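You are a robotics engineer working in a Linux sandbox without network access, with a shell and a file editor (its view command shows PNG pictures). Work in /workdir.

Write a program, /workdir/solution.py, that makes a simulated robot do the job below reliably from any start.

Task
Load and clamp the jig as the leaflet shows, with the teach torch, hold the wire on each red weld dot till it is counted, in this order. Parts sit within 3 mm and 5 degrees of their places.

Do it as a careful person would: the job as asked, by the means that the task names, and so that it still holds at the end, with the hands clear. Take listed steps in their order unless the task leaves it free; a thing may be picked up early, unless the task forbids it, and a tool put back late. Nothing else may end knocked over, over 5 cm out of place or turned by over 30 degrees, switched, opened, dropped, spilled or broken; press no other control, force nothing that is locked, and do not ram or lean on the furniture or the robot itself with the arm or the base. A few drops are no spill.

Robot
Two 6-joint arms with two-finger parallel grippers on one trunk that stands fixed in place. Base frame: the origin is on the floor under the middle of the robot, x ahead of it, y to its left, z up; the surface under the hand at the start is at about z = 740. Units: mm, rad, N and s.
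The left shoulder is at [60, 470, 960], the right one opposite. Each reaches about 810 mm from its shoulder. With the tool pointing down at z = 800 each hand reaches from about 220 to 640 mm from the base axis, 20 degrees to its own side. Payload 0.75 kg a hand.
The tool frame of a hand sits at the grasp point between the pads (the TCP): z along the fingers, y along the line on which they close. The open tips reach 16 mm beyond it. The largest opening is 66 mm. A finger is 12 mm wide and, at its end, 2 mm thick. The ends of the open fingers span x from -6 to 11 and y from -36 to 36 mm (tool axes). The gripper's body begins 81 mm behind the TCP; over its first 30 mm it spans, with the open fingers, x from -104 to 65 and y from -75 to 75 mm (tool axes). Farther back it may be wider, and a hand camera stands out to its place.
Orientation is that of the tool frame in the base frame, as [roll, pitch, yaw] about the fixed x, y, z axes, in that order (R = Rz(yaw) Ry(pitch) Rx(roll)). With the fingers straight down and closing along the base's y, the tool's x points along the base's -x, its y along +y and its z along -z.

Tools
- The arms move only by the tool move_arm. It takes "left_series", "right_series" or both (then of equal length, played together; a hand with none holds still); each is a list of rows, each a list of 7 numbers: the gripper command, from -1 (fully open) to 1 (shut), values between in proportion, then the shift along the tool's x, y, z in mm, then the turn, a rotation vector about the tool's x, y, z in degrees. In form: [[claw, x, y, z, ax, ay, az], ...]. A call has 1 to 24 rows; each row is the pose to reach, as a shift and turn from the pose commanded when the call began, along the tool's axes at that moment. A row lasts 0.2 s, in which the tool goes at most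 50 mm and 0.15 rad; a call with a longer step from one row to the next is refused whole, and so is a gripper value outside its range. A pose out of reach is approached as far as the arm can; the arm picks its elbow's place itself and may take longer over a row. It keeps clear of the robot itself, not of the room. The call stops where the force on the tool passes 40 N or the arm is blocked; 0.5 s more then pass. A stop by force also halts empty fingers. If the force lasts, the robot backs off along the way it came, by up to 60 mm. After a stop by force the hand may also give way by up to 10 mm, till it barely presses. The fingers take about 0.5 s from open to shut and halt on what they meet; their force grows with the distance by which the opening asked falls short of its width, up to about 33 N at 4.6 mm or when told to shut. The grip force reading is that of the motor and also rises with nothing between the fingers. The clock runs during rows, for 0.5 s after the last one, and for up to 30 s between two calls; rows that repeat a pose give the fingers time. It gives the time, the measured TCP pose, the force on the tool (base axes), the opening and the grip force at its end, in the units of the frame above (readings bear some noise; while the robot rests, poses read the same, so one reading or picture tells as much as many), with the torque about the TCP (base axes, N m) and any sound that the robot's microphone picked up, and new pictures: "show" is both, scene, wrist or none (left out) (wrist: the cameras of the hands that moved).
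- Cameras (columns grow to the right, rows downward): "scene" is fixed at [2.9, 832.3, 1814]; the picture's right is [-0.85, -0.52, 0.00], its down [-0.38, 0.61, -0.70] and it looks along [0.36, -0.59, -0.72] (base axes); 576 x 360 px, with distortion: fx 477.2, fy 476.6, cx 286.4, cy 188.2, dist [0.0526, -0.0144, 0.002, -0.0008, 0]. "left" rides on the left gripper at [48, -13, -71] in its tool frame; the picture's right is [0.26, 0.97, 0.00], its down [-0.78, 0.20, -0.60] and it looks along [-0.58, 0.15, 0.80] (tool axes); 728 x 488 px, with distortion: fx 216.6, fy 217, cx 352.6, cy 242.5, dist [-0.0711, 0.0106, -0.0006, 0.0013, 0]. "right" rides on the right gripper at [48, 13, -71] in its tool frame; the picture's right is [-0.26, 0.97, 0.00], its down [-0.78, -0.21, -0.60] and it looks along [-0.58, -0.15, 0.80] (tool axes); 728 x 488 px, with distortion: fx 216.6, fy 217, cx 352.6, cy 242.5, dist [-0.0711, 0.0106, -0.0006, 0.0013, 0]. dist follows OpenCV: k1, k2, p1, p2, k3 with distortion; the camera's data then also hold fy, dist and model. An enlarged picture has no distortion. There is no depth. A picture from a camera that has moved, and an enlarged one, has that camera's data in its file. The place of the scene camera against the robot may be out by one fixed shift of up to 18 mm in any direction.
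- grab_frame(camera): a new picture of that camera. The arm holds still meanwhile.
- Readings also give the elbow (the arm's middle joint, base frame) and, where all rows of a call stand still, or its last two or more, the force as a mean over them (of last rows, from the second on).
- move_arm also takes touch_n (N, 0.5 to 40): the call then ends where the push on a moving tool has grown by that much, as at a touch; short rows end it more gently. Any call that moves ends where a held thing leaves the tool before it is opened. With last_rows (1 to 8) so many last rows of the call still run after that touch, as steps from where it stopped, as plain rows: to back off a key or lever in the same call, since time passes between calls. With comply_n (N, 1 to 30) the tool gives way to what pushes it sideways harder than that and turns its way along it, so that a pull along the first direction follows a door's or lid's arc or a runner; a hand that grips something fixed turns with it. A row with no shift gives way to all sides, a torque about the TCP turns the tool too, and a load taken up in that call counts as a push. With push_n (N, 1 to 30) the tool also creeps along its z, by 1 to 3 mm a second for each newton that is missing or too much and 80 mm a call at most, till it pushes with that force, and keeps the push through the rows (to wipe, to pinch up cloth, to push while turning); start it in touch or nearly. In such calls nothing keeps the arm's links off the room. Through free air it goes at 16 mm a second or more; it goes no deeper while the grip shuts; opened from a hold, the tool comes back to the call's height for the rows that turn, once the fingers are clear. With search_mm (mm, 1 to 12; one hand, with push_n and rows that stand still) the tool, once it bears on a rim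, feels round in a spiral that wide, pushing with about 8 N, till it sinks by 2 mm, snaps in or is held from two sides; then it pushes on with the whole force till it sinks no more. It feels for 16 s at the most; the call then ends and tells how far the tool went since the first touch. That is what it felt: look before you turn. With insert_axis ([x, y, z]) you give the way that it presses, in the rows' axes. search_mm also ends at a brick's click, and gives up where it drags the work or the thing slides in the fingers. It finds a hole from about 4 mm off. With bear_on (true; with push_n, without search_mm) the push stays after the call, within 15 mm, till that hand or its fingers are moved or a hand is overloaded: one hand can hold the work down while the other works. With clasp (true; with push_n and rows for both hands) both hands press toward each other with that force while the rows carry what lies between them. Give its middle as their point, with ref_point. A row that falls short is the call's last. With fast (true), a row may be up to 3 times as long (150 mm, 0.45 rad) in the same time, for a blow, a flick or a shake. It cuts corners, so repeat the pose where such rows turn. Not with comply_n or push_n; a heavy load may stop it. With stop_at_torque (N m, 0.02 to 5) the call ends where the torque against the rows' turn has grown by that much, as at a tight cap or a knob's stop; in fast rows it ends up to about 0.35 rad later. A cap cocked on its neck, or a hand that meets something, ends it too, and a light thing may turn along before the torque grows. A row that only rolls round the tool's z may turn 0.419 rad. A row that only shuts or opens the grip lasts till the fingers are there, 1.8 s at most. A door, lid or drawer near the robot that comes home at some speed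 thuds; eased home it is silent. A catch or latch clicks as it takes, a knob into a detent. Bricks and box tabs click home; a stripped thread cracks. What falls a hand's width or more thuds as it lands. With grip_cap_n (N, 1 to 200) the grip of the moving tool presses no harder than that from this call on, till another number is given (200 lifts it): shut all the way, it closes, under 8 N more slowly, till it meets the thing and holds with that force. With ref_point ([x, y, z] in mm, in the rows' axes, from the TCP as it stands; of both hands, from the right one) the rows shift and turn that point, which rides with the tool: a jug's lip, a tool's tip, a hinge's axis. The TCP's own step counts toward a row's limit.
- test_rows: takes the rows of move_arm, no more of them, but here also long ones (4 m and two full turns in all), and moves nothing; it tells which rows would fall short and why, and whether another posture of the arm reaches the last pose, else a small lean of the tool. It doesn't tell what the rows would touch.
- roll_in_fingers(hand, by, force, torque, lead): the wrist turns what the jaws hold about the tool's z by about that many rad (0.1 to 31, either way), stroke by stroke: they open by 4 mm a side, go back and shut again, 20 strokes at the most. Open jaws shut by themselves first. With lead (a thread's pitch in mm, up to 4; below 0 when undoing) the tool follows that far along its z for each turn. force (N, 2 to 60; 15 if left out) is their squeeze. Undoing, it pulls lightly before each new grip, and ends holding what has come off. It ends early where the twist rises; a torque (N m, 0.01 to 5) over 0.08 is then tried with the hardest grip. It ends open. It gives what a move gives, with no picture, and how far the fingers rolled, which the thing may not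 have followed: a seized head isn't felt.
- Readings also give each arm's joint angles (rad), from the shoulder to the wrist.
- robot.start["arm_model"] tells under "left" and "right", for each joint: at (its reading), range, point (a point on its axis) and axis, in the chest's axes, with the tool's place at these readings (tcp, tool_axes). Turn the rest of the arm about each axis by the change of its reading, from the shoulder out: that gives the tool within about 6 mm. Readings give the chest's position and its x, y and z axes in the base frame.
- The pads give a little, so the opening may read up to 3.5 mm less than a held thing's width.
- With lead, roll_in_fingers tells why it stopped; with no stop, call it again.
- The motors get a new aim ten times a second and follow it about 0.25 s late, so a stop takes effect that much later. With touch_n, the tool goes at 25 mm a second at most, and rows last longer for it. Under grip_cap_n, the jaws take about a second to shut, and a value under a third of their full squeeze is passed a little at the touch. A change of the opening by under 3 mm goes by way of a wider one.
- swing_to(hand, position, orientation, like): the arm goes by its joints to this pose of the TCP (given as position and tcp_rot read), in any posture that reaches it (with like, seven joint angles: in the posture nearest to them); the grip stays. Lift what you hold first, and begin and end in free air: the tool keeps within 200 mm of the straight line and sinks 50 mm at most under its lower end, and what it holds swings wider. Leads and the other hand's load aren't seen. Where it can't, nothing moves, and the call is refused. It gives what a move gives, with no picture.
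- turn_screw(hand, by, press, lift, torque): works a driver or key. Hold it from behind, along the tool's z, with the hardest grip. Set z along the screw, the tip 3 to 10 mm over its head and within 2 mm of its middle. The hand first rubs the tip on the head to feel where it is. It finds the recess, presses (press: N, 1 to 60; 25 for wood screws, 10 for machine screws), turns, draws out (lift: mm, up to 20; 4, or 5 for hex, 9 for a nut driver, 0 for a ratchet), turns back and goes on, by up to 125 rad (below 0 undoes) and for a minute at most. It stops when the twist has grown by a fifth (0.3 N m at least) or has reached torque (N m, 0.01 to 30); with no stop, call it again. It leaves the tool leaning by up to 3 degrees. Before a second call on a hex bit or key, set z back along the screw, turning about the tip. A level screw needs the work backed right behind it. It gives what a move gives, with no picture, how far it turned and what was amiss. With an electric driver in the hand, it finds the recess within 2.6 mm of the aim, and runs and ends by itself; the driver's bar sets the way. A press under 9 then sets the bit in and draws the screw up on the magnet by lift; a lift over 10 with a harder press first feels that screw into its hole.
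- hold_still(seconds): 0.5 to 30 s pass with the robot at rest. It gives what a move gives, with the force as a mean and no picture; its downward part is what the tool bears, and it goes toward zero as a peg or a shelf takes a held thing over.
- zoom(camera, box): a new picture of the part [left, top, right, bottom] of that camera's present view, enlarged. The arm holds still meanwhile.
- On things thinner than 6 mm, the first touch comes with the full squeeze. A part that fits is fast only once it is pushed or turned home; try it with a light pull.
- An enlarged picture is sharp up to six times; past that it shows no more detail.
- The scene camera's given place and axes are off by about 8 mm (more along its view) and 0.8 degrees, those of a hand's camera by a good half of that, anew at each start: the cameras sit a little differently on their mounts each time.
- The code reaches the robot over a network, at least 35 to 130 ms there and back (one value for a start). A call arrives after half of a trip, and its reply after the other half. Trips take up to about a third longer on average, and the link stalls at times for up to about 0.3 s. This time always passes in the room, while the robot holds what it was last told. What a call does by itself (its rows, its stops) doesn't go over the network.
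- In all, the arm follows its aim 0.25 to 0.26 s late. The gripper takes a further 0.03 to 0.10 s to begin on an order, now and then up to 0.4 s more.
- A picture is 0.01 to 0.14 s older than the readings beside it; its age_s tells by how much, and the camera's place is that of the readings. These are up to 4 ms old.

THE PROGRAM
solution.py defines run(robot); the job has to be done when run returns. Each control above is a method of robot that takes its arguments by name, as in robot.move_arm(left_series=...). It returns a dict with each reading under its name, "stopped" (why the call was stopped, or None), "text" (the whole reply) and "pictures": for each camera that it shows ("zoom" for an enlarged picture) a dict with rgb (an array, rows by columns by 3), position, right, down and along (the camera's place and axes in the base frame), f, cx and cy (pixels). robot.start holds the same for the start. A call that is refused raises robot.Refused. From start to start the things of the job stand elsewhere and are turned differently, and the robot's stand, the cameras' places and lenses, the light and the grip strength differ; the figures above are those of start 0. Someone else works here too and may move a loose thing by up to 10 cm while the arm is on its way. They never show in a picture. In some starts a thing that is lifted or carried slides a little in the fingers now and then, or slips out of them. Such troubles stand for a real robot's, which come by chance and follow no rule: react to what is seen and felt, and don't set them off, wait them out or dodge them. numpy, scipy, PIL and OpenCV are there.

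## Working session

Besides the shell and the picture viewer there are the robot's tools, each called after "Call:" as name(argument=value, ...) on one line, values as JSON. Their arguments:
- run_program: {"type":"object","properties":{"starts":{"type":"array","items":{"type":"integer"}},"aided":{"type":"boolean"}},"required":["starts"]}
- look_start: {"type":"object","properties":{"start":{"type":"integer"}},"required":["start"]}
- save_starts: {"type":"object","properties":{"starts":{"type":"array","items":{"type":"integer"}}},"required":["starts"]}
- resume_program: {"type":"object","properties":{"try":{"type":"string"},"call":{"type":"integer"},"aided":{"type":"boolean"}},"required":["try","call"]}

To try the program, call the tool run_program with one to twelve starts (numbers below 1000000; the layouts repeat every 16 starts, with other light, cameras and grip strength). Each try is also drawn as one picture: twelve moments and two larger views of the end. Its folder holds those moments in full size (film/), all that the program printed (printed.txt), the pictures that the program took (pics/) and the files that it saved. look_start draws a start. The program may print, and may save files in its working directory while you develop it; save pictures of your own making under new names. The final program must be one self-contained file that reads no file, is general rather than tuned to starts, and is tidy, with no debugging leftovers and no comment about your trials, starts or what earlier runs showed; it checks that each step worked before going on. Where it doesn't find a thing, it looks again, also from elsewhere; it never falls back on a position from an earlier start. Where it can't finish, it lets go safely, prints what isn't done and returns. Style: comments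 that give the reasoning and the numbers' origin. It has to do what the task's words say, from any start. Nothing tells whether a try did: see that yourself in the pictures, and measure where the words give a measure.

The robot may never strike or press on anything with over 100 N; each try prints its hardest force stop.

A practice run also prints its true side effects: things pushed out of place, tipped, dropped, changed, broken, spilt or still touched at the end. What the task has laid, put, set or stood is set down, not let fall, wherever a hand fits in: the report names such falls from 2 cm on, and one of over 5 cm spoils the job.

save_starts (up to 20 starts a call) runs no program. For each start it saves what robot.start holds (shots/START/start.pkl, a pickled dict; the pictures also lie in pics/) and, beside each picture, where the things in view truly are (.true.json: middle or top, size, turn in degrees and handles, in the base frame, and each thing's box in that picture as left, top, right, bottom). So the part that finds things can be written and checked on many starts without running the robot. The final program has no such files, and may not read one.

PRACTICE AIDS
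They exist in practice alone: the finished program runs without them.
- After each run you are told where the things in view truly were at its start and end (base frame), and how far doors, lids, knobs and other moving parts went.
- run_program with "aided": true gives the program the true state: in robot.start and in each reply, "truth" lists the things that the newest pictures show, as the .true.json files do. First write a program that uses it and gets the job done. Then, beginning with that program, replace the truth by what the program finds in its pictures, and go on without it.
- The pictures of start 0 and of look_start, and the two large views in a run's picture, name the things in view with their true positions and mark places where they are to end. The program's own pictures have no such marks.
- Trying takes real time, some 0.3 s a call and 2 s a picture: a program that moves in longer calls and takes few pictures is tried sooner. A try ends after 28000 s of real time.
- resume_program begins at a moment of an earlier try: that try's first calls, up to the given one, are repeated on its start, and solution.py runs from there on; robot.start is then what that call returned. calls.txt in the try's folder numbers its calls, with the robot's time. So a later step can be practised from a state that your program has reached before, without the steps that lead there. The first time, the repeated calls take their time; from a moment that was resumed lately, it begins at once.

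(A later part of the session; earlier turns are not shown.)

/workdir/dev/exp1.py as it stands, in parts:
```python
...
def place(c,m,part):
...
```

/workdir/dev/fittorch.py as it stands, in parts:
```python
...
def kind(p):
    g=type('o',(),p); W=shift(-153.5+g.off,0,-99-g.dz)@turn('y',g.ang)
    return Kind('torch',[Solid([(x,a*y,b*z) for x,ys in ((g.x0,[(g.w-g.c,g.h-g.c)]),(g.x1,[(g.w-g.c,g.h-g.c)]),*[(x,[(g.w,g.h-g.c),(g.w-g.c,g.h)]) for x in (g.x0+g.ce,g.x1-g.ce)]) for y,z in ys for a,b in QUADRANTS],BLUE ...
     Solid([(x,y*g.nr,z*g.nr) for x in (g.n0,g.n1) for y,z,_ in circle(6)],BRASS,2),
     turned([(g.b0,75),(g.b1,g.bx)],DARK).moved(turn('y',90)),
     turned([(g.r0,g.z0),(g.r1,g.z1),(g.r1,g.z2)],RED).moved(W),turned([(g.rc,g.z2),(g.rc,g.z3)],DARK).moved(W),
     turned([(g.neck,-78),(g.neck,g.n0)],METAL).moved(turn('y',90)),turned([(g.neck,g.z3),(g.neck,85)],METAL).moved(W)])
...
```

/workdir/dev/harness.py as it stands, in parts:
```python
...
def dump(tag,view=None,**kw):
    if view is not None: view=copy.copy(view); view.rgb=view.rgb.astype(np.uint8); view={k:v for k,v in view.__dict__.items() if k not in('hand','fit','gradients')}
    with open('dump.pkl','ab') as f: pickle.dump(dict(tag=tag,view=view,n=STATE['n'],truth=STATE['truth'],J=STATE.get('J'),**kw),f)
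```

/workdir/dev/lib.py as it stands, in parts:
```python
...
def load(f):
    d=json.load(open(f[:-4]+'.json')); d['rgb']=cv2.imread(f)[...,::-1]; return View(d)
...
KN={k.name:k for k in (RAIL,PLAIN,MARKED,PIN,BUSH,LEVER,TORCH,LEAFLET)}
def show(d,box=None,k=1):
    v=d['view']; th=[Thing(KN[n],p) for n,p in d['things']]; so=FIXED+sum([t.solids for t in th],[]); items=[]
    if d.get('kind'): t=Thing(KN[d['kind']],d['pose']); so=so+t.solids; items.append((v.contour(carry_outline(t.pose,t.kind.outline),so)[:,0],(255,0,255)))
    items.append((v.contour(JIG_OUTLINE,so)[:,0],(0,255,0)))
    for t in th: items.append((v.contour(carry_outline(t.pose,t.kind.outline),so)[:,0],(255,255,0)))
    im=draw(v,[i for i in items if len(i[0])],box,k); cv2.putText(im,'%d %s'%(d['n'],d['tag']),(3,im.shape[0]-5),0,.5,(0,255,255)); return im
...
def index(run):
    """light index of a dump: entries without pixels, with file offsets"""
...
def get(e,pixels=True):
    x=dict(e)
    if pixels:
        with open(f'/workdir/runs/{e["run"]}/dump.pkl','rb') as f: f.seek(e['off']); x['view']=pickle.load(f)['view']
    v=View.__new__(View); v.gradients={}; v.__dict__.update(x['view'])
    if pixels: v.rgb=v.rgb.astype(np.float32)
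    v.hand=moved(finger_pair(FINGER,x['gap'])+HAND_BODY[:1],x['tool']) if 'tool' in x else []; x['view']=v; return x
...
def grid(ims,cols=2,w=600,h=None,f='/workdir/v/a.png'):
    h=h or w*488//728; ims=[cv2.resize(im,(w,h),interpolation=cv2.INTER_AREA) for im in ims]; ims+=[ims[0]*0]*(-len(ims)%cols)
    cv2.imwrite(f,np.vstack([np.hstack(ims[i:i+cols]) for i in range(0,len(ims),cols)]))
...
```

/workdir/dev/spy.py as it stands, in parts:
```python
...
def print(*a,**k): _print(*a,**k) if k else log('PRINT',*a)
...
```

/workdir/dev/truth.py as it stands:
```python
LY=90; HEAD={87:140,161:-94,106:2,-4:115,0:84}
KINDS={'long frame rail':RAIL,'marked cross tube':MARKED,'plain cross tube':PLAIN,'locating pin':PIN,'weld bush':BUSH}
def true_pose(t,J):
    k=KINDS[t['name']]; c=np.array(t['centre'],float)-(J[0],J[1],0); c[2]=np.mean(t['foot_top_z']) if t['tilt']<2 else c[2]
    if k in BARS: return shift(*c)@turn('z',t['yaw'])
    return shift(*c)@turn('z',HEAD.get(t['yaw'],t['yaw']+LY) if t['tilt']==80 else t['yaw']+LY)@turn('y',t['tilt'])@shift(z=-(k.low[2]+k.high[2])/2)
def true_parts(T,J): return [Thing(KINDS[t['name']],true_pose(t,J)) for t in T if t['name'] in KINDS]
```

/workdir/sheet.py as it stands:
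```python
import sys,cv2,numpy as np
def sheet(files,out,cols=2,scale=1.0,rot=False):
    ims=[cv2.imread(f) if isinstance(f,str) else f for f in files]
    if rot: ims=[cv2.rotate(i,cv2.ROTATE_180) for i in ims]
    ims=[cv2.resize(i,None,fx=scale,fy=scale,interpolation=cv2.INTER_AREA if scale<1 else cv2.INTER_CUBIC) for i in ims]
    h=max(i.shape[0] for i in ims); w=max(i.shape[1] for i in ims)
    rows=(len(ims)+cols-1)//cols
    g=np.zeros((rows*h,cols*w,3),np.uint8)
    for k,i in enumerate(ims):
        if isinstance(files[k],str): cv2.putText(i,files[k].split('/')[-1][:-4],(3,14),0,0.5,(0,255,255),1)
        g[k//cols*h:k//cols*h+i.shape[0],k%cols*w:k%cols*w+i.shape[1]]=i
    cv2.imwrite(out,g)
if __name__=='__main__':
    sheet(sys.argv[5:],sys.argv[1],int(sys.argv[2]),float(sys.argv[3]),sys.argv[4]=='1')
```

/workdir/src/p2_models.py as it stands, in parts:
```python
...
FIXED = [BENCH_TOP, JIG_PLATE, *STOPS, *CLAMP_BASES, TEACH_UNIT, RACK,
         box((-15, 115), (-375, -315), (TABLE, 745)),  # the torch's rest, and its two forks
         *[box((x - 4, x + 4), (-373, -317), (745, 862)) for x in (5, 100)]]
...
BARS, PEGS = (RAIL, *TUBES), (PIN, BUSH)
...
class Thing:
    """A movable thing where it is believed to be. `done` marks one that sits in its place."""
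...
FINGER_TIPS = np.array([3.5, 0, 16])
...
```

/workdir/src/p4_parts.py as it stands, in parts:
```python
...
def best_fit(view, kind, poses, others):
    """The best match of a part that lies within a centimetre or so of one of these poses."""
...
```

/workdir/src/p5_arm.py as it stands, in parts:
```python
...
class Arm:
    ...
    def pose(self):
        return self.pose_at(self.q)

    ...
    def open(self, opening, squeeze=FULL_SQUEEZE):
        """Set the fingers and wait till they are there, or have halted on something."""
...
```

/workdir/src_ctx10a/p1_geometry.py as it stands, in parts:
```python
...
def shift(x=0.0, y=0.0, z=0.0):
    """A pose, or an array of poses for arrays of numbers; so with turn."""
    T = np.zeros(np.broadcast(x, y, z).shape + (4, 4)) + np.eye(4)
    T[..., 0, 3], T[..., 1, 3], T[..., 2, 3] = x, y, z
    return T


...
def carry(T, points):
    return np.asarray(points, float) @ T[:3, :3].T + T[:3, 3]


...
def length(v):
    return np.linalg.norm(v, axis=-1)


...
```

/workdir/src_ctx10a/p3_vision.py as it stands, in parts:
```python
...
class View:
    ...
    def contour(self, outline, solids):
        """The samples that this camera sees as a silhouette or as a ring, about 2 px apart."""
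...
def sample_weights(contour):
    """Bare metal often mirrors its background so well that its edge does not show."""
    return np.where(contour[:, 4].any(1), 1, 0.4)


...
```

```bash
cd /workdir/dev; cat lib.py; cat lg; ./lg 020_start130 2>/dev/null | head -70 || ls ../runs | tail -8
```

```text
import glob,pickle,json,sys,time,os
for _f in sorted(glob.glob('/workdir/src/p*.py')): exec(compile(open(_f).read(),_f,'exec'))
np.set_printoptions(suppress=True,linewidth=200,precision=2)
sys.path.insert(0,'/workdir')
from sheet import sheet
def load(f):
    d=json.load(open(f[:-4]+'.json')); d['rgb']=cv2.imread(f)[...,::-1]; return View(d)
def draw(view,items,box=None,k=1):
    im=np.ascontiguousarray(view.rgb[...,::-1].astype(np.uint8))
    if box is None: box=(0,0,*view.size)
    im=cv2.resize(im[box[1]:box[3],box[0]:box[2]],None,fx=k,fy=k,interpolation=cv2.INTER_CUBIC)
    for pts,col in items:
        for u in (view.project(pts)-box[:2]+.5)*k:
            if 0<=u[0]<im.shape[1] and 0<=u[1]<im.shape[0]: im[int(u[1]),int(u[0])]=col
    return im
exec(open('/workdir/dev/truth.py').read())
def dumps(d):
    out=[]
    with open(f'/workdir/runs/{d}/dump.pkl','rb') as f:
        while True:
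            try: x=pickle.load(f)
            except Exception: break
            if x['view']:
                v=View.__new__(View); v.gradients={}; v.__dict__.update(x['view']); v.rgb=v.rgb.astype(np.float32); v.hand=moved(finger_pair(FINGER,x['gap'])+HAND_BODY[:1],x['tool']) if 'tool' in x else []; x['view']=v
            out.append(x)
    return out
KN={k.name:k for k in (RAIL,PLAIN,MARKED,PIN,BUSH,LEVER,TORCH,LEAFLET)}
def show(d,box=None,k=1):
    v=d['view']; th=[Thing(KN[n],p) for n,p in d['things']]; so=FIXED+sum([t.solids for t in th],[]); items=[]
    if d.get('kind'): t=Thing(KN[d['kind']],d['pose']); so=so+t.solids; items.append((v.contour(carry_outline(t.pose,t.kind.outline),so)[:,0],(255,0,255)))
    items.append((v.contour(JIG_OUTLINE,so)[:,0],(0,255,0)))
    for t in th: items.append((v.contour(carry_outline(t.pose,t.kind.outline),so)[:,0],(255,255,0)))
    im=draw(v,[i for i in items if len(i[0])],box,k); cv2.putText(im,'%d %s'%(d['n'],d['tag']),(3,im.shape[0]-5),0,.5,(0,255,255)); return im
def plotj(C,Q,f='/workdir/v/a.png',sc=(45,18,45,45,45,45),W=1300):
    im=np.full((780,W,3),255,np.uint8)
    for k in range(6):
        for A,col in((C,(200,0,0)),(Q,(0,0,200))):
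            y=65+130*k-(A[:,k]-np.median(Q[:,k]))*sc[k]
            pts=np.c_[np.arange(len(y))*(W-10)/len(y)+5,y].astype(np.int32); cv2.polylines(im,[pts],False,col,1)
            for p in pts: cv2.circle(im,tuple(map(int,p)),2,col,-1)
    cv2.imwrite(f,im)
def index(run):
    """light index of a dump: entries without pixels, with file offsets"""
    p=f'/workdir/runs/{run}/index.pkl'
    if os.path.exists(p): return pickle.load(open(p,'rb'))
    out=[]
    with open(f'/workdir/runs/{run}/dump.pkl','rb') as f:
        while True:
            o=f.tell()
            try: x=pickle.load(f)
            except Exception: break
            x['off']=o; x['run']=run; x['i']=len(out)
            if x['view']: x['view']={k:v for k,v in x['view'].items() if k!='rgb'}
            out.append(x)
    pickle.dump(out,open(p,'wb')); return out
def get(e,pixels=True):
    x=dict(e)
    if pixels:
        with open(f'/workdir/runs/{e["run"]}/dump.pkl','rb') as f: f.seek(e['off']); x['view']=pickle.load(f)['view']
    v=View.__new__(View); v.gradients={}; v.__dict__.update(x['view'])
    if pixels: v.rgb=v.rgb.astype(np.float32)
    v.hand=moved(finger_pair(FINGER,x['gap'])+HAND_BODY[:1],x['tool']) if 'tool' in x else []; x['view']=v; return x
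def at(run,n): return get(min(index(run),key=lambda e:abs(e['n']-n)))
def tr(run,a,b):
    with np.printoptions(precision=1):
        for nm,n,aim0,q0,aims,q,held,F,pose in pickle.load(open(f'/workdir/runs/{run}/joints.pkl','rb')):
            if a<=n<=b: print(' '.join(str((n,nm[0],'aim',str(aims[-1]),'q-aim',str(q-aims[-1]),'F',str(np.array(F).round()),'tip',str(carry(pose,FINGER_TIPS)))).replace("'",'').replace(',','').split())[1:-1])
def grid(ims,cols=2,w=600,h=None,f='/workdir/v/a.png'):
    h=h or w*488//728; ims=[cv2.resize(im,(w,h),interpolation=cv2.INTER_AREA) for im in ims]; ims+=[ims[0]*0]*(-len(ims)%cols)
    cv2.imwrite(f,np.vstack([np.hstack(ims[i:i+cols]) for i in range(0,len(ims),cols)]))
def raw(d): return np.ascontiguousarray(d['view'].rgb[...,::-1].astype(np.uint8))
def zoom_of(run,n,place):
    """the last zoom up to call n that is centred nearest to a place"""
    E=[e for e in index(run) if e['tag']=='zoom' and e['n']<=n and e['side']!='scene']; k=[e['n'] for e in index(run) if e['tag']!='zoom' and e['n']<=n][-1]
    return get(min([e for e in E if e['n']>k],key=lambda e:length(get(e,False)['view'].project(np.r_[place,765.][:3])-(364,244))))
#!/usr/bin/env python3
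import re,sys
t=open((sys.argv[1] if '/' in sys.argv[1] else '/workdir/runs/'+sys.argv[1])+'/log.txt').read()
t=re.sub(r'np\.\w+\(([^)]*)\)',r'\1',t)
t=re.sub(r'\[[-\d. ]+\]',lambda m:'['+' '.join(('%.1f'%float(x)).replace('-0.0','0').replace('.0','').replace('0.','.') if abs(float(x))<.95 else ('%.1f'%float(x)).replace('.0','') for x in m.group()[1:-1].split())+']',t); t=re.sub(r' +',' ',t); t=re.sub(r'^\[(\d+) \d+\]',r'\1',t,flags=re.M)
print("\n".join(l for l in t.split("\n") if not re.search(r"None (left|right) joints allow[^|]*$|None stops so far[^|]*$",l)))
16 spot left c(0.82 6.1) zooms 7 bu[164 -88]T[-1.9 0.9 0] 0/0 bu[61 -36]T[-1.6 1.1 0] 0/0 bu[-173 -92]T[-.3 1.4 0] 0/0 pi[191 -132]T[-1.7 .9 0] 0/0 ma[-139 406]T[.9 -2.1 0] 0/0 ra[-12 212]T[-.6 -1.2 0] 0/0 ra[-5 263]T[0 -1.1 0] 0/0
23 spot right c(0.87 4.4) zooms 2 bu[20 -289]T[-.1 .3 -.3] 80/80 pi[-152 -394]T[-.2 -.1 0] 0/0
26 spot right c(0.88 1.1) zooms 1 pi[94 -429]T[.3 .8 0] 0/0
31 spot left c(0.90 2.0) zooms 1
45 spot left c(0.79 2.8) zooms 1
57 spot left c(- 0.0) zooms 2 ma[200 262]T[.8 -3.4 0] 0/0 pl[87 400]T[-.8 -1.9 0] 0/0
57 MOVE bush [61 -36 780] tilt 0 r-20 -> [-165 -150 764] cost 8
62 exam c(0.88 1.7) 0.78 mv 1.9 T[-.1 -.1 0] 0/0
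77 grip c(0.88 0.9) 0.86/2 mv 1.7 [-165.3 -149.7 778.6] T[1.7 -.7 .6] 0/0
81 MOVE rail [-12 212 752] tilt 0 l+42@45 -> [58 0 768] cost 12
86 exam c(0.77 2.7) 0.59 mv 24.4 T[-20.7 -54.3 -1.7] 89/0
86 MOVE rail [-26 210 751] tilt 89 l-90@0 -> [-165 165 870] cost 17
90 exam c(0.79 1.1) 0.71 mv 9.9 T[-29.1 -55 0] 90/0
90 MOVE rail [-34 209 752] tilt 90 l-90@0 -> [-165 165 870] cost 18
93 exam c(0.81 0.2) 0.72 mv 2.2 T[61 2.6 0] 90/0
105 grip c(0.76 1.7) 0.70/2 mv 3.0 [-163.8 164.1 882.8] T[-1.9 -.9 -60.2] 90/0
109 MOVE rail [-5 263 752] tilt 0 l-48@-45 -> [58 0 768] cost 13
113 exam c(0.87 0.6) 0.95 mv 1.3 T[1 -1 0] 0/0
127 grip c(0.61 1.4) 0.84/2 mv 2.7 [54.5 3.2 788.6] T[.5 1.2 -.4] 2/0
134 grip c(0.57 0.2) 0.75/2 mv 0.8 [57.9 1 771.1] T[-.1 1 .6] 1/0
139 seat c(0.59 0.1) 0.92 mv 1.0 T[0 .5 .1] 0/0
139 MOVE rail [-165 165 870] tilt 90 r-48@-45 -> [-58 0 768] cost 8
145 exam c(0.84 0.6) 0.59 mv 2.0 T[.7 -.9 0] 90/0
157 grip c(- 0.0) 0.74/2 mv 1.7 [-57 1.6 796.3] T[0 1.6 .3] 0/0
164 grip c(- 0.0) 0.66/2 mv 0.3 [-57.2 .9 773.1] T[-.2 .9 .1] 0/0
169 seat c(0.64 0.7) 0.79 mv 17.7 T[-.1 -.3 .9] 90/0
169 MOVE rail [-57 0 769] tilt 90 l+90@45 -> [-165 96 870] cost 22
174 exam c(0.86 0.5) 0.97 mv 1.0 T[-.4 -0.9 .5] 90/0
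186 grip c(0.84 0.6) 0.79/2 mv 2.1 [-167.3 95 883.6] T[1.7 1 -1.4] 89/0
190 MOVE rail [-165 96 870] tilt 90 r-48@-45 -> [-58 0 768] cost 8
195 exam c(0.84 0.2) 0.45 mv 0.0 T[5 5 0] 90/0
195 PRINT Trying again: the rail is not where it was.
204 spot left c(0.79 0.2) zooms 1
328 PRINT Stopped: no picture shows the next rail.
330 PRINT Not done: loading the jig, shutting the clamps, teaching the weld dots.
330 END 915.4 [9 2 2 2] 131 627 MB
```

```bash
cd /workdir/dev; export OMP_NUM_THREADS=1 OPENBLAS_NUM_THREADS=1; cat > x.py <<'E'
from lib import *
run='020_start130'
E=index(run)
print([(e['n'],e['tag']) for e in E if 84<=e['n']<=96 or 143<=e['n']<=146 or 167<=e['n']<=175 or 193<=e['n']<=196])
ims=[show(get(e)) for e in E if e['n'] in (85,86,90,93,169,174,145,195) and e['tag']!='zoom']
grid(ims,3,520)
E
python x.py
```

```text
[(85, 'examine'), (86, 'zoom'), (89, 'examine'), (90, 'zoom'), (92, 'examine'), (93, 'zoom'), (144, 'examine'), (145, 'zoom'), (168, 'examine'), (169, 'zoom'), (173, 'examine'), (174, 'zoom'), (194, 'examine'), (195, 'zoom')]
```

View /workdir/v/a.png

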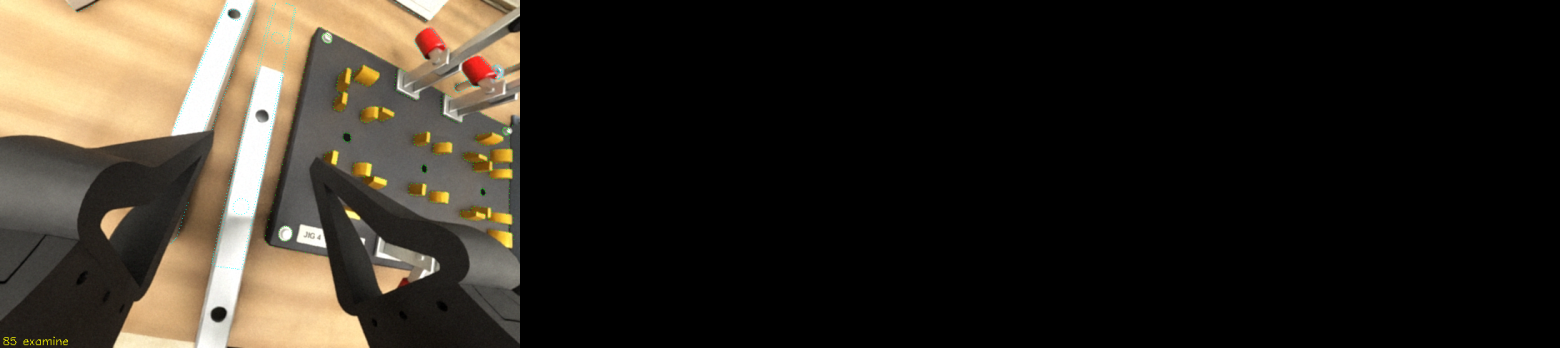

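```bash
cd /workdir; sed -n 1,215p src/p3_vision.py; cat dev/b_face.py
```

```text
# ------------------------------------------------------------------ pictures

def sample(image, pixels):
    x, y = np.moveaxis(np.array(pixels, np.float32, ndmin=3), 2, 0)
    values = cv2.remap(image, x, y, cv2.INTER_LINEAR, borderMode=cv2.BORDER_REPLICATE)
    return values.reshape(pixels.shape[:-1] + image.shape[2:])


class View:
    """A picture, its camera's pose, and the solids of the hand that stand in its way."""

    def __init__(self, picture):
        self.rgb = np.asarray(picture['rgb'], np.float32)
        self.size = np.array(self.rgb.shape[1::-1])
        self.focal = np.array([picture['f'], picture.get('fy', picture['f'])])
        self.middle = np.array([picture['cx'], picture['cy']]) - 0.5  # given from the pixel's corner
        self.dist = np.array(picture.get('dist', np.zeros(5)), float)
        self.pose = shift(*picture['position'])
        axes = np.array([picture['right'], picture['down'], picture['along']]).T
        self.pose[:3, :3] = Rotation.from_matrix(axes).as_matrix()
        self.hand, self.gradients = [], {}

    @property
    def eye(self):
        return self.pose[:3, 3]

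    def project(self, points):
        seen = carry(inverse(self.pose), points)
        x, y = (np.clip(seen[..., k] / np.maximum(seen[..., 2], 1e-3), -9, 9) for k in (0, 1))
        k1, k2, p1, p2, k3 = self.dist
        r2 = x * x + y * y
        gain = 1 + r2 * (k1 + r2 * (k2 + r2 * k3))
        bent = np.stack([x * gain + 2 * p1 * x * y + p2 * (r2 + 2 * x * x),
                         y * gain + 2 * p2 * x * y + p1 * (r2 + 2 * y * y)], -1)
        return bent * self.focal + self.middle

    def rays(self, pixels):
        flat = ((np.array(pixels, float) - self.middle) / self.focal).reshape(-1, 1, 2)
        flat = cv2.undistortPointsIter(flat, np.eye(3), self.dist, None, None, (3, 40, 1e-7))
        return unit(np.c_[flat[:, 0], np.ones(len(flat))]) @ self.pose[:3, :3].T

    def on_level(self, pixels, z):
        rays = self.rays(pixels)
        return self.eye + rays * ((z - self.eye[2]) / np.minimum(rays[:, 2], -1e-3))[:, None]

    def frames(self, points):
        pixels = self.project(points)
        return ((pixels > 3) & (pixels < self.size - 4)).all(-1)

    def shows(self, points, solids):
        shown, solids = self.frames(points), self.hand + solids
        lows, highs = bounds(solids)
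        # Only a sight line through the sphere about a solid needs a closer look.
        offsets, radii = (lows + highs) / 2 - self.eye, length(highs - lows) / 2
        near = (offsets @ unit(points - self.eye).T) ** 2 > (length(offsets) ** 2 - radii ** 2)[:, None]
        for i in np.flatnonzero(near.any(1)):
            doubtful = shown & near[i]
            shown[doubtful] = ~solids[i].hides(points[doubtful], self.eye)
        return shown

    def contour(self, outline, solids):
        """The samples that this camera sees as a silhouette or as a ring, about 2 px apart."""
        sight = unit(self.eye - outline[:, 0])
        one, other = (outline[:, 2] * sight).sum(1), (outline[:, 3] * sight).sum(1)
        lit = (outline[:, 4] != PALE).any(1) | (outline[:, 2, 2] > 0.6)  # metal is pale only from above
        outline = outline[(one * other < 0) | ((one == other) & (one > 0.15) & lit)]
        outline = outline[self.shows(outline[:, 0], solids)]
        cells = (self.project(outline[:, 0]) / 2).astype(int)
        return outline[np.unique(cells, axis=0, return_index=True)[1]]

    def linearise(self, contour, about):
        """Pixels, outward normals, and how the pixels move with a step of the frame `about`."""
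        points = contour[:, 0]
        pixels = self.project(points)
        slope = np.stack([self.project(points + e * 0.01) - pixels for e in np.eye(3)], -1) * 100
        normals = unit(np.einsum('nij,nj->ni', slope, contour[:, 1]))[:, ::-1] * (1, -1)
        outward = np.einsum('nij,nj->ni', slope, contour[:, 2] + contour[:, 3])
        flat = (contour[:, 2] == contour[:, 3]).all(1)
        outward[flat] = np.einsum('nij,nj->ni', slope, np.cross(contour[:, 1], contour[:, 2]))[flat]
        normals *= np.sign((normals * outward).sum(1))[:, None]
        axes, arms = about[:3, :3].T, points - about[:3, 3]
        motion = [arms * 0 + a for a in axes] + [np.radians(np.cross(a, arms)) for a in axes]
        return pixels, normals, slope @ np.stack(motion, -1)

    def support(self, pixels, normals, tones, blur):
        """From -1 to 1: whether edges run as these normals say. Grain and clutter give 0 on average."""
        if blur not in self.gradients:
            smooth = cv2.GaussianBlur(self.rgb, (0, 0), blur) * 1.25 * np.hypot(blur, 1)  # a step's height
            self.gradients[blur] = [cv2.Sobel(smooth.astype(np.float32), -1, k, 1 - k, ksize=1) for k in (1, 0)]
        right, down = (sample(gradient, pixels) for gradient in self.gradients[blur])
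        (x, y), tones = np.float32(normals.T[..., None]), np.float32(tones)
        across = np.maximum(edge_strength(-right * x - down * y, tones), 0) ** 2
        along = edge_strength(right * y - down * x, tones) ** 2
        return (across - along) / (across + along + 14 ** 2)


def edge_strength(fall, tones):
    """How strongly a fall of colour, from inside to outside, speaks for an edge of these tones."""
    change = 1.2 * np.einsum('...i,...i', fall, fall) - 0.3 * fall.sum(-1) ** 2  # glints have no hue
    return np.where(tones.any(-1), np.einsum('...i,...i', fall, tones), np.sqrt(abs(change)))


class Match:
    """A fitted step, what the picture says of it, and how well the picture's edges support it."""

    def __init__(self, step=np.zeros(6), contour=np.zeros((0, 5, 3)), support=(), information=np.zeros((6, 6))):
        self.step, self.contour, self.support, self.information = step, contour, support, information
        weights = sample_weights(contour)
        self.share = weights @ support / (weights.sum() + 1)
        # Even a wrong outline can be pushed about till a third of it is supported.
        self.evidence = np.sum(support - 0.4 * weights) if len(contour) else -np.inf


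def sample_weights(contour):
    """Bare metal often mirrors its background so well that its edge does not show."""
    return np.where(contour[:, 4].any(1), 1, 0.4)


def search(view, contour, about, spread, trials):
    """The step of `about` that lays a contour best on edges: a grid over 3 sigma of `spread`."""
    stride = 1 + len(contour) // 110
    pixels, normals, motion = view.linearise(contour[::stride], about)
    root = np.linalg.cholesky(spread)
    _, sizes, ways = np.linalg.svd((motion @ root).reshape(-1, 6) / np.sqrt(len(pixels)), full_matrices=False)
    pitch = 1.25
    while np.prod(2 * np.round(3 * sizes / pitch) + 1) > trials:
        pitch *= 1.25
    counts = np.round(3 * sizes / pitch).astype(int)
    grid = combinations(*[np.arange(-n, n + 1) * 3 / max(n, 1) for n in counts]).T
    steps = grid @ ways @ root.T
    places = pixels + (steps @ motion.reshape(-1, 6).T).reshape(len(steps), -1, 2)
    scores = view.support(places, normals, contour[::stride, 4], 0.6 * pitch).mean(1) - 0.004 * (grid ** 2).sum(1)
    return steps[scores.argmax()], pitch


def match(view, outline, own, others, about, spread, rough=False):
    """Fit an outline to the picture by a step of the frame `about`, of covariance `spread`.

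    The solids `own` move with the outline, `others` stay; both may hide parts of it.
    """
    def contour_at(step):
        T = about @ to_pose(step) @ inverse(about)
        seen = view.contour(carry_outline(T, outline), moved(own, T) + others)
        return carry_outline(inverse(T), seen)

    contour = contour_at(np.zeros(6))
    if len(contour) < 8:
        return Match()
    step, pitch = search(view, contour, about, spread, 600 if rough else 4000)
    prior = np.linalg.inv(spread)
    for k, reach in enumerate([2 + 1.5 * pitch, 2 + pitch, 3, 2.5, 2, 2, 2][:4 if rough else 7]):
        if k in (0, 3) and not rough:
            contour = contour_at(step)
            if len(contour) < 8:
                return Match()
        frame = about @ to_pose(step)
        pixels, normals, motion = view.linearise(carry_outline(frame @ inverse(about), contour), frame)
        across = np.arange(-reach - 1, reach + 1.01, 0.25)
        colours = sample(view.rgb, pixels[:, None] + across[:, None] * normals[:, None])
        strength = np.maximum(edge_strength(colours[:, :-6] - colours[:, 6:], contour[:, 4:]), 0)
        peak = (strength[:, 1:-1] >= strength[:, :-2]) & (strength[:, 1:-1] > strength[:, 2:])
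        strength, across = strength[:, 1:-1], across[4:-4]
        best = (strength * peak * np.exp(-(across / reach) ** 2)).argmax(1)
        top = (strength * peak)[np.arange(len(best)), best]
        crest = np.maximum(strength - 0.75 * top[:, None], 1e-9) * (abs(across - across[best, None]) < 1.1)
        miss = crest @ across / crest.sum(1)
        # Grain is about 4 grey levels; a clear edge is good to 0.6 px; far misses are other things.
        weight = top ** 2 / (top ** 2 + 12 ** 2) / (1 + (miss / (0.3 * reach)) ** 2) ** 2 / 0.6 ** 2
        slope = np.einsum('ni,nij->nj', normals, motion)
        information = slope.T * weight @ slope
        change = np.linalg.solve(information + prior, slope.T * weight @ miss - prior @ step)
        step = to_step(to_pose(step) @ to_pose(change))
    # The models are true to 0.3 mm.
    slack = 0.3 * length(slope[:, :3])
    support = view.support(pixels + normals * np.clip(miss, -slack, slack)[:, None], normals, contour[:, 4], 0.75)
    return Match(step, contour, support, information)


def blobs(mask, least):
    _, _, stats, centres = cv2.connectedComponentsWithStats(mask.astype(np.uint8))
    return centres[1:][stats[1:, cv2.CC_STAT_AREA] >= least]


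def brass_blobs(view):
    """Brass lacks blue far more than the bench's wood does, and has more green than the red grips."""
    red, green, blue = np.moveaxis(view.rgb, 2, 0)
    return blobs(((green - blue) / (green + blue + 20) > 0.27) & (green > 0.55 * red), 5)


def from_above(view, z, xs, ys):
    """The picture laid on the level z: rows run along x, columns along y."""
    points = combinations(xs, ys, [z]).T
    return sample(view.rgb, view.project(points).reshape(len(xs), len(ys), 2)), points


def jig_guesses(view):
    """Places in the robot's frame at which the picture shows the stops' pattern, best first."""
    xs, ys = np.arange(100, 900, 2.0), np.arange(-700, 700, 2.0)
    _, green, blue = np.moveaxis(from_above(view, PLATE + 7, xs, ys)[0], 2, 0)
    pattern = np.zeros((101, 161), np.float32)
    for stop in STOPS:
        (i, j), (k, l) = np.round([stop.low[:2] / 2, stop.high[:2] / 2]).astype(int) + (50, 80)
        pattern[i:k + 1, j:l + 1] = 1
    score = cv2.matchTemplate((green - blue) / (green + blue + 20),
                              cv2.GaussianBlur(pattern, (0, 0), 1.5), cv2.TM_CCOEFF_NORMED)
    return [shift(xs[i + 50], ys[j + 80]) for i, j in peaks(score, 15, 0.15)[:3]]


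def peaks(score, apart, least):
    """The cells of a map's local maxima, highest first."""
    highest = cv2.dilate(score, np.ones((2 * apart + 1,) * 2, np.uint8))
    cells = np.argwhere((score == highest) & (score > least))
    return cells[np.argsort(-score[tuple(cells.T)])]
import sys; sys.path.insert(0,'/workdir/dev'); from lib import *
import collections
RUNS=[r.split('/')[-1] for r in sorted(glob.glob('/workdir/runs/01[367]_start*')) if os.path.exists(r+'/dump.pkl')]
def cases(per=4):
    out=[]; rng=np.random.default_rng(0)
    for run in RUNS:
        I=[e for e in index(run) if e['tag']=='zoom' and e['side']!='scene' and e['truth']]; cnt=collections.Counter()
        for j in rng.permutation(len(I)):
            e=I[j]; d=get(e,False); v=d['view']; tr_=[t for t in d['truth'] if t['name'] in KINDS]; T=true_parts(tr_,d['J'])
            known=FIXED+[x for n,p in d['things'] if KN[n] not in BARS+PEGS for x in Thing(KN[n],p).solids]
            for t,raw_ in zip(T,tr_):
                if t.kind not in BARS or raw_['tilt']>2 or t.place[2]>770: continue
                key=(t.kind.name,*(t.place/5).round()); oth=known+[x for o in T if o is not t for x in o.solids]; b=t.solids[0].points
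                if cnt[key]>=per or v.shows(b[b[:,2]>b[:,2].mean()],oth).mean()<.6: continue
                cnt[key]+=1; out.append((e,t.kind.name,t.pose,[(o.kind.name,o.pose) for o in T if o is not t]+[(n,p) for n,p in d['things'] if KN[n] not in BARS+PEGS]))
    return out
if __name__=='__main__':
    C=cases(); pickle.dump(C,open('/tmp/faces.pkl','wb')); print(len(C),collections.Counter(c[1] for c in C))
```

```bash
cd /workdir; cat dev/spy.py dev/truth.py dev/full.py; sed -n 1,100p src/p2_models.py | grep -n -A32 "^class Kind"; grep -n -B1 -A14 "^def bar" src/p2_models.py
```

```text
# ---- logging wrappers
JOINTS=[]
def err(A,B): return np.r_[(A-B)[:3,3],to_step(A@inverse(B))[3:]]
def tp(kind,near):
    c=[p for p in true_parts(STATE['truth'],STATE['J']) if p.kind is kind] if 'J' in STATE else []
    if not c: return ''
    mid=(0,0,(kind.low[2]+kind.high[2])/2); P=min(c,key=lambda p:length(carry(p.pose,mid)-carry(near,mid))).pose
    return 'T%s %.0f/%.0f'%(carry(near,mid)-carry(P,mid),tilt(near[:3,2]),tilt(P[:3,2]))
def wrap(o,n,f):
    old=o[n] if isinstance(o,dict) else getattr(o,n); new=lambda *a,**k:f(old,*a,**k)
    o.update({n:new}) if isinstance(o,dict) else setattr(o,n,new)
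def _things(c): return [(t.kind.name,next((a.load_pose for a in c.arms if a.held is t),t.pose)) for t in c.parts+c.levers+[c.torch,c.leaflet]]
def _look(old,c,a):
    STATE['cell']=c; v=old(c,a); dump(sys._getframe(2).f_code.co_name,v,tool=a.pose,gap=a.gap,side=a.name,things=_things(c)); return v
def _enl(old,c,cam,view,pts):
    v=old(c,cam,view,pts); a=[a for a in c.arms if a.name==cam]; dump('zoom',v,side=cam,things=_things(c),**(dict(tool=a[0].pose,gap=a[0].gap) if a else {})); return v
def _cal(old,a,v,o):
    p=a.pose; f=old(a,v,o); STATE['cal']='c(%s %.1f)'%('%.2f'%f.share if f else '-',length((a.pose-p)[:3,3])); return f
def desc(m):
    g=m.grip@shift(*FINGER_TIPS); return '%s%+.0f%s'%(m.arm.name[0],np.degrees(np.arctan2(-g[0,2],-g[2,2])),'@%.0f'%g[0,3] if m.part.kind in BARS else '')
def _plan(old,arms,part,slots,obs):
    m=old(arms,part,slots,obs); log('MOVE',part.kind.name,part.place.round(),'tilt %.0f'%tilt(part.pose[:3,2]),*((desc(m),'->',m.target[:3,3].round(),'cost %.0f'%m.cost) if m else ['NONE'])); return m
def _best(old,v,k,poses,o): f=old(v,k,poses,o); STATE.setdefault('best',[]).append(f); return f
def _meas(old,*a): f=old(*a); STATE['last']=f; STATE.setdefault('fits',[]).append(f.share); return f
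def _exam(old,c,a,part,**k):
    p=part.pose; STATE['best']=[]
    try: return old(c,a,part,**k)
    finally: log(' seat' if k else ' exam',STATE['cal'],*['%.2f'%f.share for f in STATE['best'][:1]],'mv %.1f'%distance_between(part.kind,p,part.pose),tp(part.kind,part.pose))
def _grip(old,c,a):
    p=a.load_pose; k=a.held.kind; STATE['fits']=[]; r=old(c,a); log(' grip',STATE['cal'],'%.2f/%d'%(max(STATE['fits']),len(STATE['fits'])),'mv %.1f'%distance_between(k,p,a.load_pose),a.load_pose[:3,3],tp(k,a.load_pose)); return r
def _send(old,a,aims,**k):
    b=a.aim,a.q
    try: return old(a,aims,**k)
    finally: JOINTS.append((a.name,STATE['n'],*b,np.array(list(aims))[-6:],a.q,a.held.kind.name if a.held else None,a.reply[a.name+'_contact_force'],a.pose))
def _reach(old,a,pose,tol,*p):
    n=STATE['n']
    try: old(a,pose,tol,*p)
    finally:
        STATE.setdefault('nudges',[]).append(STATE['n']-n-1)
        if STATE['n']-n>8: log('  reach',STATE['n']-n,np.array(a.miss(pose,*p)),a.q.round())
def _put(old,c,m,s):
    r=old(c,m,s)
    if not r: log(' PUT FAILED')
    return r
def _spot(old,c,a,v,th):
    had=list(c.parts); n=STATE['n']; old(c,a,v,th); new=[p for p in c.parts if p not in had]
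    if STATE['n']>n: log(' spot',a.name,STATE['cal'],'zooms',STATE['n']-n,*['%s%s%s'%(p.kind.name[:2],p.place[:2].round(),tp(p.kind,p.pose)) for p in new])
def _lever(old,c,a,v,k):
    STATE['fits']=[]; r=old(c,a,v,k); log('lever',QUADRANTS[k],STATE['cal'],'%.1f'%r,'%.2f'%max(STATE['fits']),[t['now'] for t in STATE['truth'] if 'now' in t]); return r
def _drag(old,*a): r=old(*a); log('DRAG',r[0].name,carry(r[1],FINGER_TIPS),carry(r[2],FINGER_TIPS)); return r
def _swing(old,c,l,a,tools,w): log(' swing',a.name,w,a.joints_for(tools[[0,-1]]).round().tolist()); return old(c,l,a,tools,w)
import sys
for _o,_n,_f in ((Cell,'look',_look),(Cell,'enlarge',_enl),(Cell,'spot_parts',_spot),(Arm,'calibrate',_cal),(Arm,'send',_send),(Arm,'reach',_reach)): wrap(_o,_n,_f)
for _n,_f in (('plan_move',_plan),('measure',_meas),('best_fit',_best),('plan_drag',_drag),('swing_lever',_swing),('examine',_exam),('check_grip',_grip),('put',_put),('read_lever',_lever)): wrap(globals(),_n,_f)
_print=print
def print(*a,**k): _print(*a,**k) if k else log('PRINT',*a)
def attempt(f,*a):
    try: f(*a); return True
    except (Exception,KeyboardInterrupt): log(traceback.format_exc()[-700:]); _print(traceback.format_exc()[-120:])
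    finally: pickle.dump(JOINTS,open('joints.pkl','wb'))
def resumed(robot):
    """Set up as at a start, from a loaded jig."""
    if robot.start['time']<5: return False
    for n,p in (('left',[286.0,250.7,1052.4]),('right',[320.6,-317.9,1099.8])):
        if robot.start[n+'_position'][2]<950: robot.move_arm(**{n+'_series':[[-1,0,0,-25*k,0,0,0] for k in range(1,5)]})
    for n,p in sorted((('left',[286.0,250.7,1052.4]),('right',[320.6,-317.9,1099.8])),key=lambda a:-robot.start[a[0]+'_position'][0]):
        robot.swing_to(hand=n,position=p,orientation=[3.14,0,3.14],like=[.7 if n=='left' else .53,-.1,0,1.6,0,1.7,.7 if n=='left' else .53])
    robot.start=robot.move_arm(left_series=[[-1,0,0,0,0,0,0]]*4,right_series=[[-1,0,0,0,0,0,0]]*4,show='both'); return True
def tt(): return [((np.array(t['centre'])-STATE['J']*(1,1,0)),t['yaw'],t['tilt']) for t in STATE['truth'] if t['name'].endswith('torch')] if 'J' in STATE else ''
LY=90; HEAD={87:140,161:-94,106:2,-4:115,0:84}
KINDS={'long frame rail':RAIL,'marked cross tube':MARKED,'plain cross tube':PLAIN,'locating pin':PIN,'weld bush':BUSH}
def true_pose(t,J):
    k=KINDS[t['name']]; c=np.array(t['centre'],float)-(J[0],J[1],0); c[2]=np.mean(t['foot_top_z']) if t['tilt']<2 else c[2]
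    if k in BARS: return shift(*c)@turn('z',t['yaw'])
    return shift(*c)@turn('z',HEAD.get(t['yaw'],t['yaw']+LY) if t['tilt']==80 else t['yaw']+LY)@turn('y',t['tilt'])@shift(z=-(k.low[2]+k.high[2])/2)
def true_parts(T,J): return [Thing(KINDS[t['name']],true_pose(t,J)) for t in T if t['name'] in KINDS]
def _wire(old,c,a):
    g=old(c,a); log(' wire',(inverse(a.grip)@WIRE)[:3,3],(inverse(g)@WIRE)[:3,3],'%.2f/%d'%(STATE['last'].share,len(STATE['last'].contour))); return g
wrap(globals(),'grip_at_wire',_wire)
def _count(old,c,cam,v):
    a=c.arms[1]; r=old(c,cam,v)
    log(' count',cam[0],r,*([(a.load_pose@WIRE)[:3,3]-DOTS[length(DOTS-(a.load_pose@WIRE)[:3,3]).argmin()]] if a.held else [])); return r
def _rest(old,c,a):
    try: return old(c,a)
    finally: log('TORCH seen',STATE['cal'],'%.2f'%STATE['last'].share,STATE['last'].step,tt())
def _ptorch(old,a,o): g,P=old(a,o); log('TORCH',to_step(g),[(heading(p[:3,0]).round(),tilt((p@WIRE)[:3,2]).round()) for p in P]); return g,P
def _load(old,c):
    if not STATE['again']: return old(c)
    c.parts=[Thing(k,p) for k,p in SLOTS]
    for p in c.parts: p.done=True
for _n,_f in (('seen_count',_count),('see_torch_at_rest',_rest),('plan_torch',_ptorch),('load_jig',_load)): wrap(globals(),_n,_f)
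_run=run
def run(robot):
    robot=Spy(robot); STATE['again']=(resumed(robot) and SKIP_LOAD) or 'L' not in STATE.get('mode','L'); J=[t['centre'] for t in STATE['truth'] if t['name']=='small weld jig']
    if J: STATE['J']=np.array(J[0])
    STATE['limit']=6600; attempt(_run,robot); log('END',STATE['t'],np.bincount(STATE.get('nudges',[0])),round(time.process_time()),__import__('resource').getrusage(0).ru_maxrss//1000,'MB')
SKIP_LOAD=True
38:class Kind:
39-    """The shape of a movable thing.
40-
41-    Its `spins` are the turns that leave it the same. Its `rests` are the poses in which it stays
42-    on the level z = 0, the upright one first.
43-    """
44-
45-    def __init__(self, name, solids, marks=(), spins=(shift(),), rests=()):
46-        self.name, self.solids, self.spins = name, solids, np.array(spins)
47-        self.outline = outline_of(solids, marks)
48-        self.points = np.concatenate([solid.points for solid in solids])
49-        self.low, self.high = self.points.min(0), self.points.max(0)
50-        self.corners = combinations(*zip(self.low, self.high)).T
51-        self.rests = [shift(z=-carry(T, self.points)[:, 2].min()) @ T for T in rests]
52-
53-
54-def patch(middle, half_x, half_y, tone):
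55-    """The outline of a level rectangle."""
56-    xs, ys = np.arange(2 - half_x, half_x - 1, 2.5), np.arange(1.5 - half_y, half_y - 1, 1.5)
57-    return np.concatenate([part for side in (-1, 1) for part in (
58-        mark(combinations(xs, [side * half_y], [0]).T + middle, (0, side, 0), tone),
59-        mark(combinations([side * half_x], ys, [0]).T + middle, (side, 0, 0), tone))])
60-
61-
62-def bar_kind(name, half, holes, marks=()):
63-    """A 25 mm square tube. Its frame lies at its middle, x along it, z through its holes."""
64-    section = [(a * y, b * z) for y, z in ((12.5, 10.5), (10.5, 12.5)) for a, b in QUADRANTS]
65-    body = Solid([(x, y, z) for x in (-half, half) for y, z in section], METAL, 3)
66-    rolls = turn('x', [0, 90, 180, 270])
67-    faces = [carry_outline(roll, patch((0, 0, 12.5), half, 10.5, PALE)) for roll in rolls]
68-    faces += [carry_outline(roll, ring((x, 0, 12.5), radius, DARK)) for roll in rolls[::2] for x, radius in holes]
69-    spins = [turn('z', yaw) @ turn('x', roll) for roll in ([0] if marks else [0, 180]) for yaw in (0, 180)]
70-    return Kind(name, [body], [*faces, *marks], spins, [*rolls, *turn('y', [-90, 90])])
61-
62:def bar_kind(name, half, holes, marks=()):
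63-    """A 25 mm square tube. Its frame lies at its middle, x along it, z through its holes."""
64-    section = [(a * y, b * z) for y, z in ((12.5, 10.5), (10.5, 12.5)) for a, b in QUADRANTS]
65-    body = Solid([(x, y, z) for x in (-half, half) for y, z in section], METAL, 3)
66-    rolls = turn('x', [0, 90, 180, 270])
67-    faces = [carry_outline(roll, patch((0, 0, 12.5), half, 10.5, PALE)) for roll in rolls]
68-    faces += [carry_outline(roll, ring((x, 0, 12.5), radius, DARK)) for roll in rolls[::2] for x, radius in holes]
69-    spins = [turn('z', yaw) @ turn('x', roll) for roll in ([0] if marks else [0, 180]) for yaw in (0, 180)]
70-    return Kind(name, [body], [*faces, *marks], spins, [*rolls, *turn('y', [-90, 90])])
71-
72-
73-def peg_kind(name, head, stem, marks, lying):
74-    """Its frame lies under its head, z up its axis. It stands, lies, or stands on its head."""
75-    return Kind(name, [head, stem], marks, turn('z', np.arange(0, 360, 12)), turn('y', [0, lying, 180]))
76-
```

```bash
cd /workdir/dev; export OMP_NUM_THREADS=1 OPENBLAS_NUM_THREADS=1; cat > b_ends.py <<'E'
from lib import *
RUNS=[r.split('/')[-1] for r in sorted(glob.glob('/workdir/runs/01[89]_start*')+glob.glob('/workdir/runs/020_start*')) if os.path.exists(r+'/dump.pkl')]
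def feats(kind,fit):
    if not len(fit.contour): return [0]*6
    beyond = fit.contour[:, 0, 0] / (kind.high[0] - 0.5); w=sample_weights(fit.contour); S=np.array(fit.support)
    ends = [np.mean(S[end]) if end.sum() > 3 else np.nan for end in (beyond > 1, beyond < -1)]
    cr=abs(fit.contour[:,1,0])<0.7
    return [fit.share,*ends,(w*S)[cr].sum()/(w[cr].sum()+1),cr.sum(),len(w)]
out=[]; rng=np.random.default_rng(0)
for run in RUNS[int(sys.argv[1])::2]:
    E=index(run)
    for a,b in zip(E,E[1:]):
        if a['tag']!='examine' or b['tag']!='zoom': continue
        th=[Thing(KN[n],p) for n,p in b['things']]; tip=carry(b['tool'],FINGER_TIPS)
        P=min([t for t in th if t.kind in BARS+PEGS],key=lambda t:min(length(s.points[:,:2]-tip[:2]).min() for s in t.solids)-10*(t.kind in PEGS))
        if P.kind not in BARS: continue
        T=[t for t in true_parts(b['truth'],b['J']) if t.kind is P.kind]
        if not T: continue
        T=min(T,key=lambda t:length(t.place-P.place))
        d=get(b); oth=FIXED+[s for t in th if t is not P for s in t.solids]
        for off in (0,rng.choice([-1,1])*rng.uniform(18,45),rng.choice([-1,1])*rng.uniform(45,100)):
            fit=best_fit(d['view'],P.kind,[P.pose@shift(off)],oth)
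            out.append((run,b['n'],P.kind.name,off,length(fit.pose[:2,3]-T.place[:2]),abs(P.place[0])<70 and abs(P.place[1])<130,*feats(P.kind,fit)))
pickle.dump(out,open('/tmp/ends%s.pkl'%sys.argv[1],'wb'))
E
(python b_ends.py 0 & python b_ends.py 1; wait); cat > x.py <<'E'
import pickle,numpy as np
np.set_printoptions(suppress=True,linewidth=200,precision=2)
O=sum([pickle.load(open('/tmp/ends%d.pkl'%i,'rb')) for i in (0,1)],[])
good=[o for o in O if o[3]==0 and o[4]<8]; bad=[o for o in O if o[4]>10 and o[6]>.45]
print(len(good),len(bad),len(O))
def pr(o): print(o[0][-9:],o[1],o[2],'%.0f err %.0f slot %d'%o[3:6],np.array(o[6:]))
print('good lowest cross')
for o in sorted(good,key=lambda o:o[9])[:14]: pr(o)
print('bad highest cross')
for o in sorted(bad,key=lambda o:-o[9])[:14]: pr(o)
print('real bad')
for o in O:
    if o[3]==0 and o[4]>=8: pr(o)
E
python x.py
```

```text
271 281 852
good lowest cross
_start130 169 rail 0 err 0 slot 1 [  0.79   0.94    nan   0.24  37.   277.  ]
_start132 241 plain tube 0 err 0 slot 1 [  0.86   0.17   0.98   0.62  36.   176.  ]
_start116 288 plain tube 0 err 1 slot 1 [  0.84   0.33   0.98   0.66  36.   176.  ]
_start138 223 plain tube 0 err 0 slot 1 [  0.89   0.27   0.98   0.66  36.   176.  ]
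_start137 228 plain tube 0 err 1 slot 1 [  0.85   0.14   0.95   0.69  48.   188.  ]
_start139 198 plain tube 0 err 1 slot 1 [  0.86   0.17   0.98   0.69  44.   184.  ]
_start133 293 plain tube 0 err 0 slot 1 [  0.82   0.43   0.9    0.7   44.   182.  ]
_start138 167 rail 0 err 1 slot 1 [  0.95   0.97    nan   0.74  27.   334.  ]
_start136 80 rail 0 err 2 slot 0 [  0.86   0.47    nan   0.8   35.   270.  ]
_start130 195 rail 0 err 4 slot 0 [ 0.45  0.89   nan  0.81 24.   94.  ]
_start139 173 plain tube 0 err 0 slot 0 [  0.92   0.91   0.72   0.82  50.   190.  ]
_start121 226 plain tube 0 err 1 slot 1 [  0.86   0.65   0.98   0.83  36.   176.  ]
_start138 251 marked tube 0 err 0 slot 1 [  0.9    0.14   0.81   0.84  98.   258.  ]
_start132 189 marked tube 0 err 0 slot 1 [  0.82   0.4    0.77   0.85  89.   248.  ]
bad highest cross
_start130 93 rail -69 err 108 slot 0 [  0.9    0.9     nan   0.85  21.   198.  ]
_start134 245 marked tube 100 err 86 slot 1 [ 0.65  0.87  0.45  0.61 21.   47.  ]
_start141 175 marked tube -75 err 67 slot 1 [  0.47  -0.04    nan   0.53  45.   121.  ]
_start142 227 marked tube -82 err 66 slot 0 [  0.47  -0.01    nan   0.52  46.   124.  ]
_start131 134 rail -32 err 10 slot 0 [  0.81   0.86    nan   0.49  29.   267.  ]
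_start117 93 rail 25 err 21 slot 0 [  0.83    nan   0.64   0.48  33.   273.  ]
_start116 214 marked tube -36 err 14 slot 0 [  0.45   0.66   0.41   0.48  99.   257.  ]
_start139 118 rail -27 err 17 slot 1 [  0.83   0.88    nan   0.42  28.   268.  ]
_start122 215 plain tube -50 err 23 slot 1 [  0.71   0.3    0.98   0.41  41.   149.  ]
_start142 194 plain tube -44 err 24 slot 1 [  0.59   0.28   0.9    0.4   43.   167.  ]
_start139 198 plain tube -20 err 24 slot 1 [  0.6    0.31   0.98   0.4   41.   166.  ]
_start140 300 plain tube 20 err 24 slot 1 [  0.57   0.88   0.2    0.38  41.   173.  ]
_start130 93 rail 0 err 61 slot 0 [  0.72   0.34    nan   0.37  19.   191.  ]
_start137 104 rail 41 err 13 slot 0 [  0.81    nan   0.94   0.36  27.   266.  ]
real bad
_start121 170 plain tube 0 err 82 slot 0 [  0.03  -0.01   0.01  -0.    57.   197.  ]
_start126 199 marked tube 0 err 84 slot 0 [ -0.    -0.    -0.01  -0.    91.   251.  ]
_start129 229 marked tube 0 err 42 slot 0 [  0.25  -0.01   0.15   0.08 103.   263.  ]
_start130 86 rail 0 err 58 slot 0 [  0.59   0.     0.3    0.09  63.   415.  ]
_start130 90 rail 0 err 62 slot 0 [  0.71   0.3     nan   0.33  19.   233.  ]
_start130 93 rail 0 err 61 slot 0 [  0.72   0.34    nan   0.37  19.   191.  ]
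_start139 202 marked tube 0 err 87 slot 0 [  0.01  -0.     0.    -0.   107.   267.  ]
_start143 119 rail 0 err 53 slot 0 [  0.64    nan  -0.     0.19  23.   327.  ]
_start143 122 rail 0 err 53 slot 0 [  0.67    nan  -0.02   0.13  31.   370.  ]
_start117 120 rail 0 err 30 slot 0 [  0.15   0.02    nan   0.05  32.   265.  ]
_start122 218 marked tube 0 err 85 slot 0 [  0.01   0.03   0.02   0.01 104.   263.  ]
_start145 158 rail 0 err 9 slot 0 [  0.96    nan   0.94   0.93  27.   349.  ]
_start145 161 rail 0 err 9 slot 0 [  0.96    nan   0.9    0.93  32.   369.  ]
```

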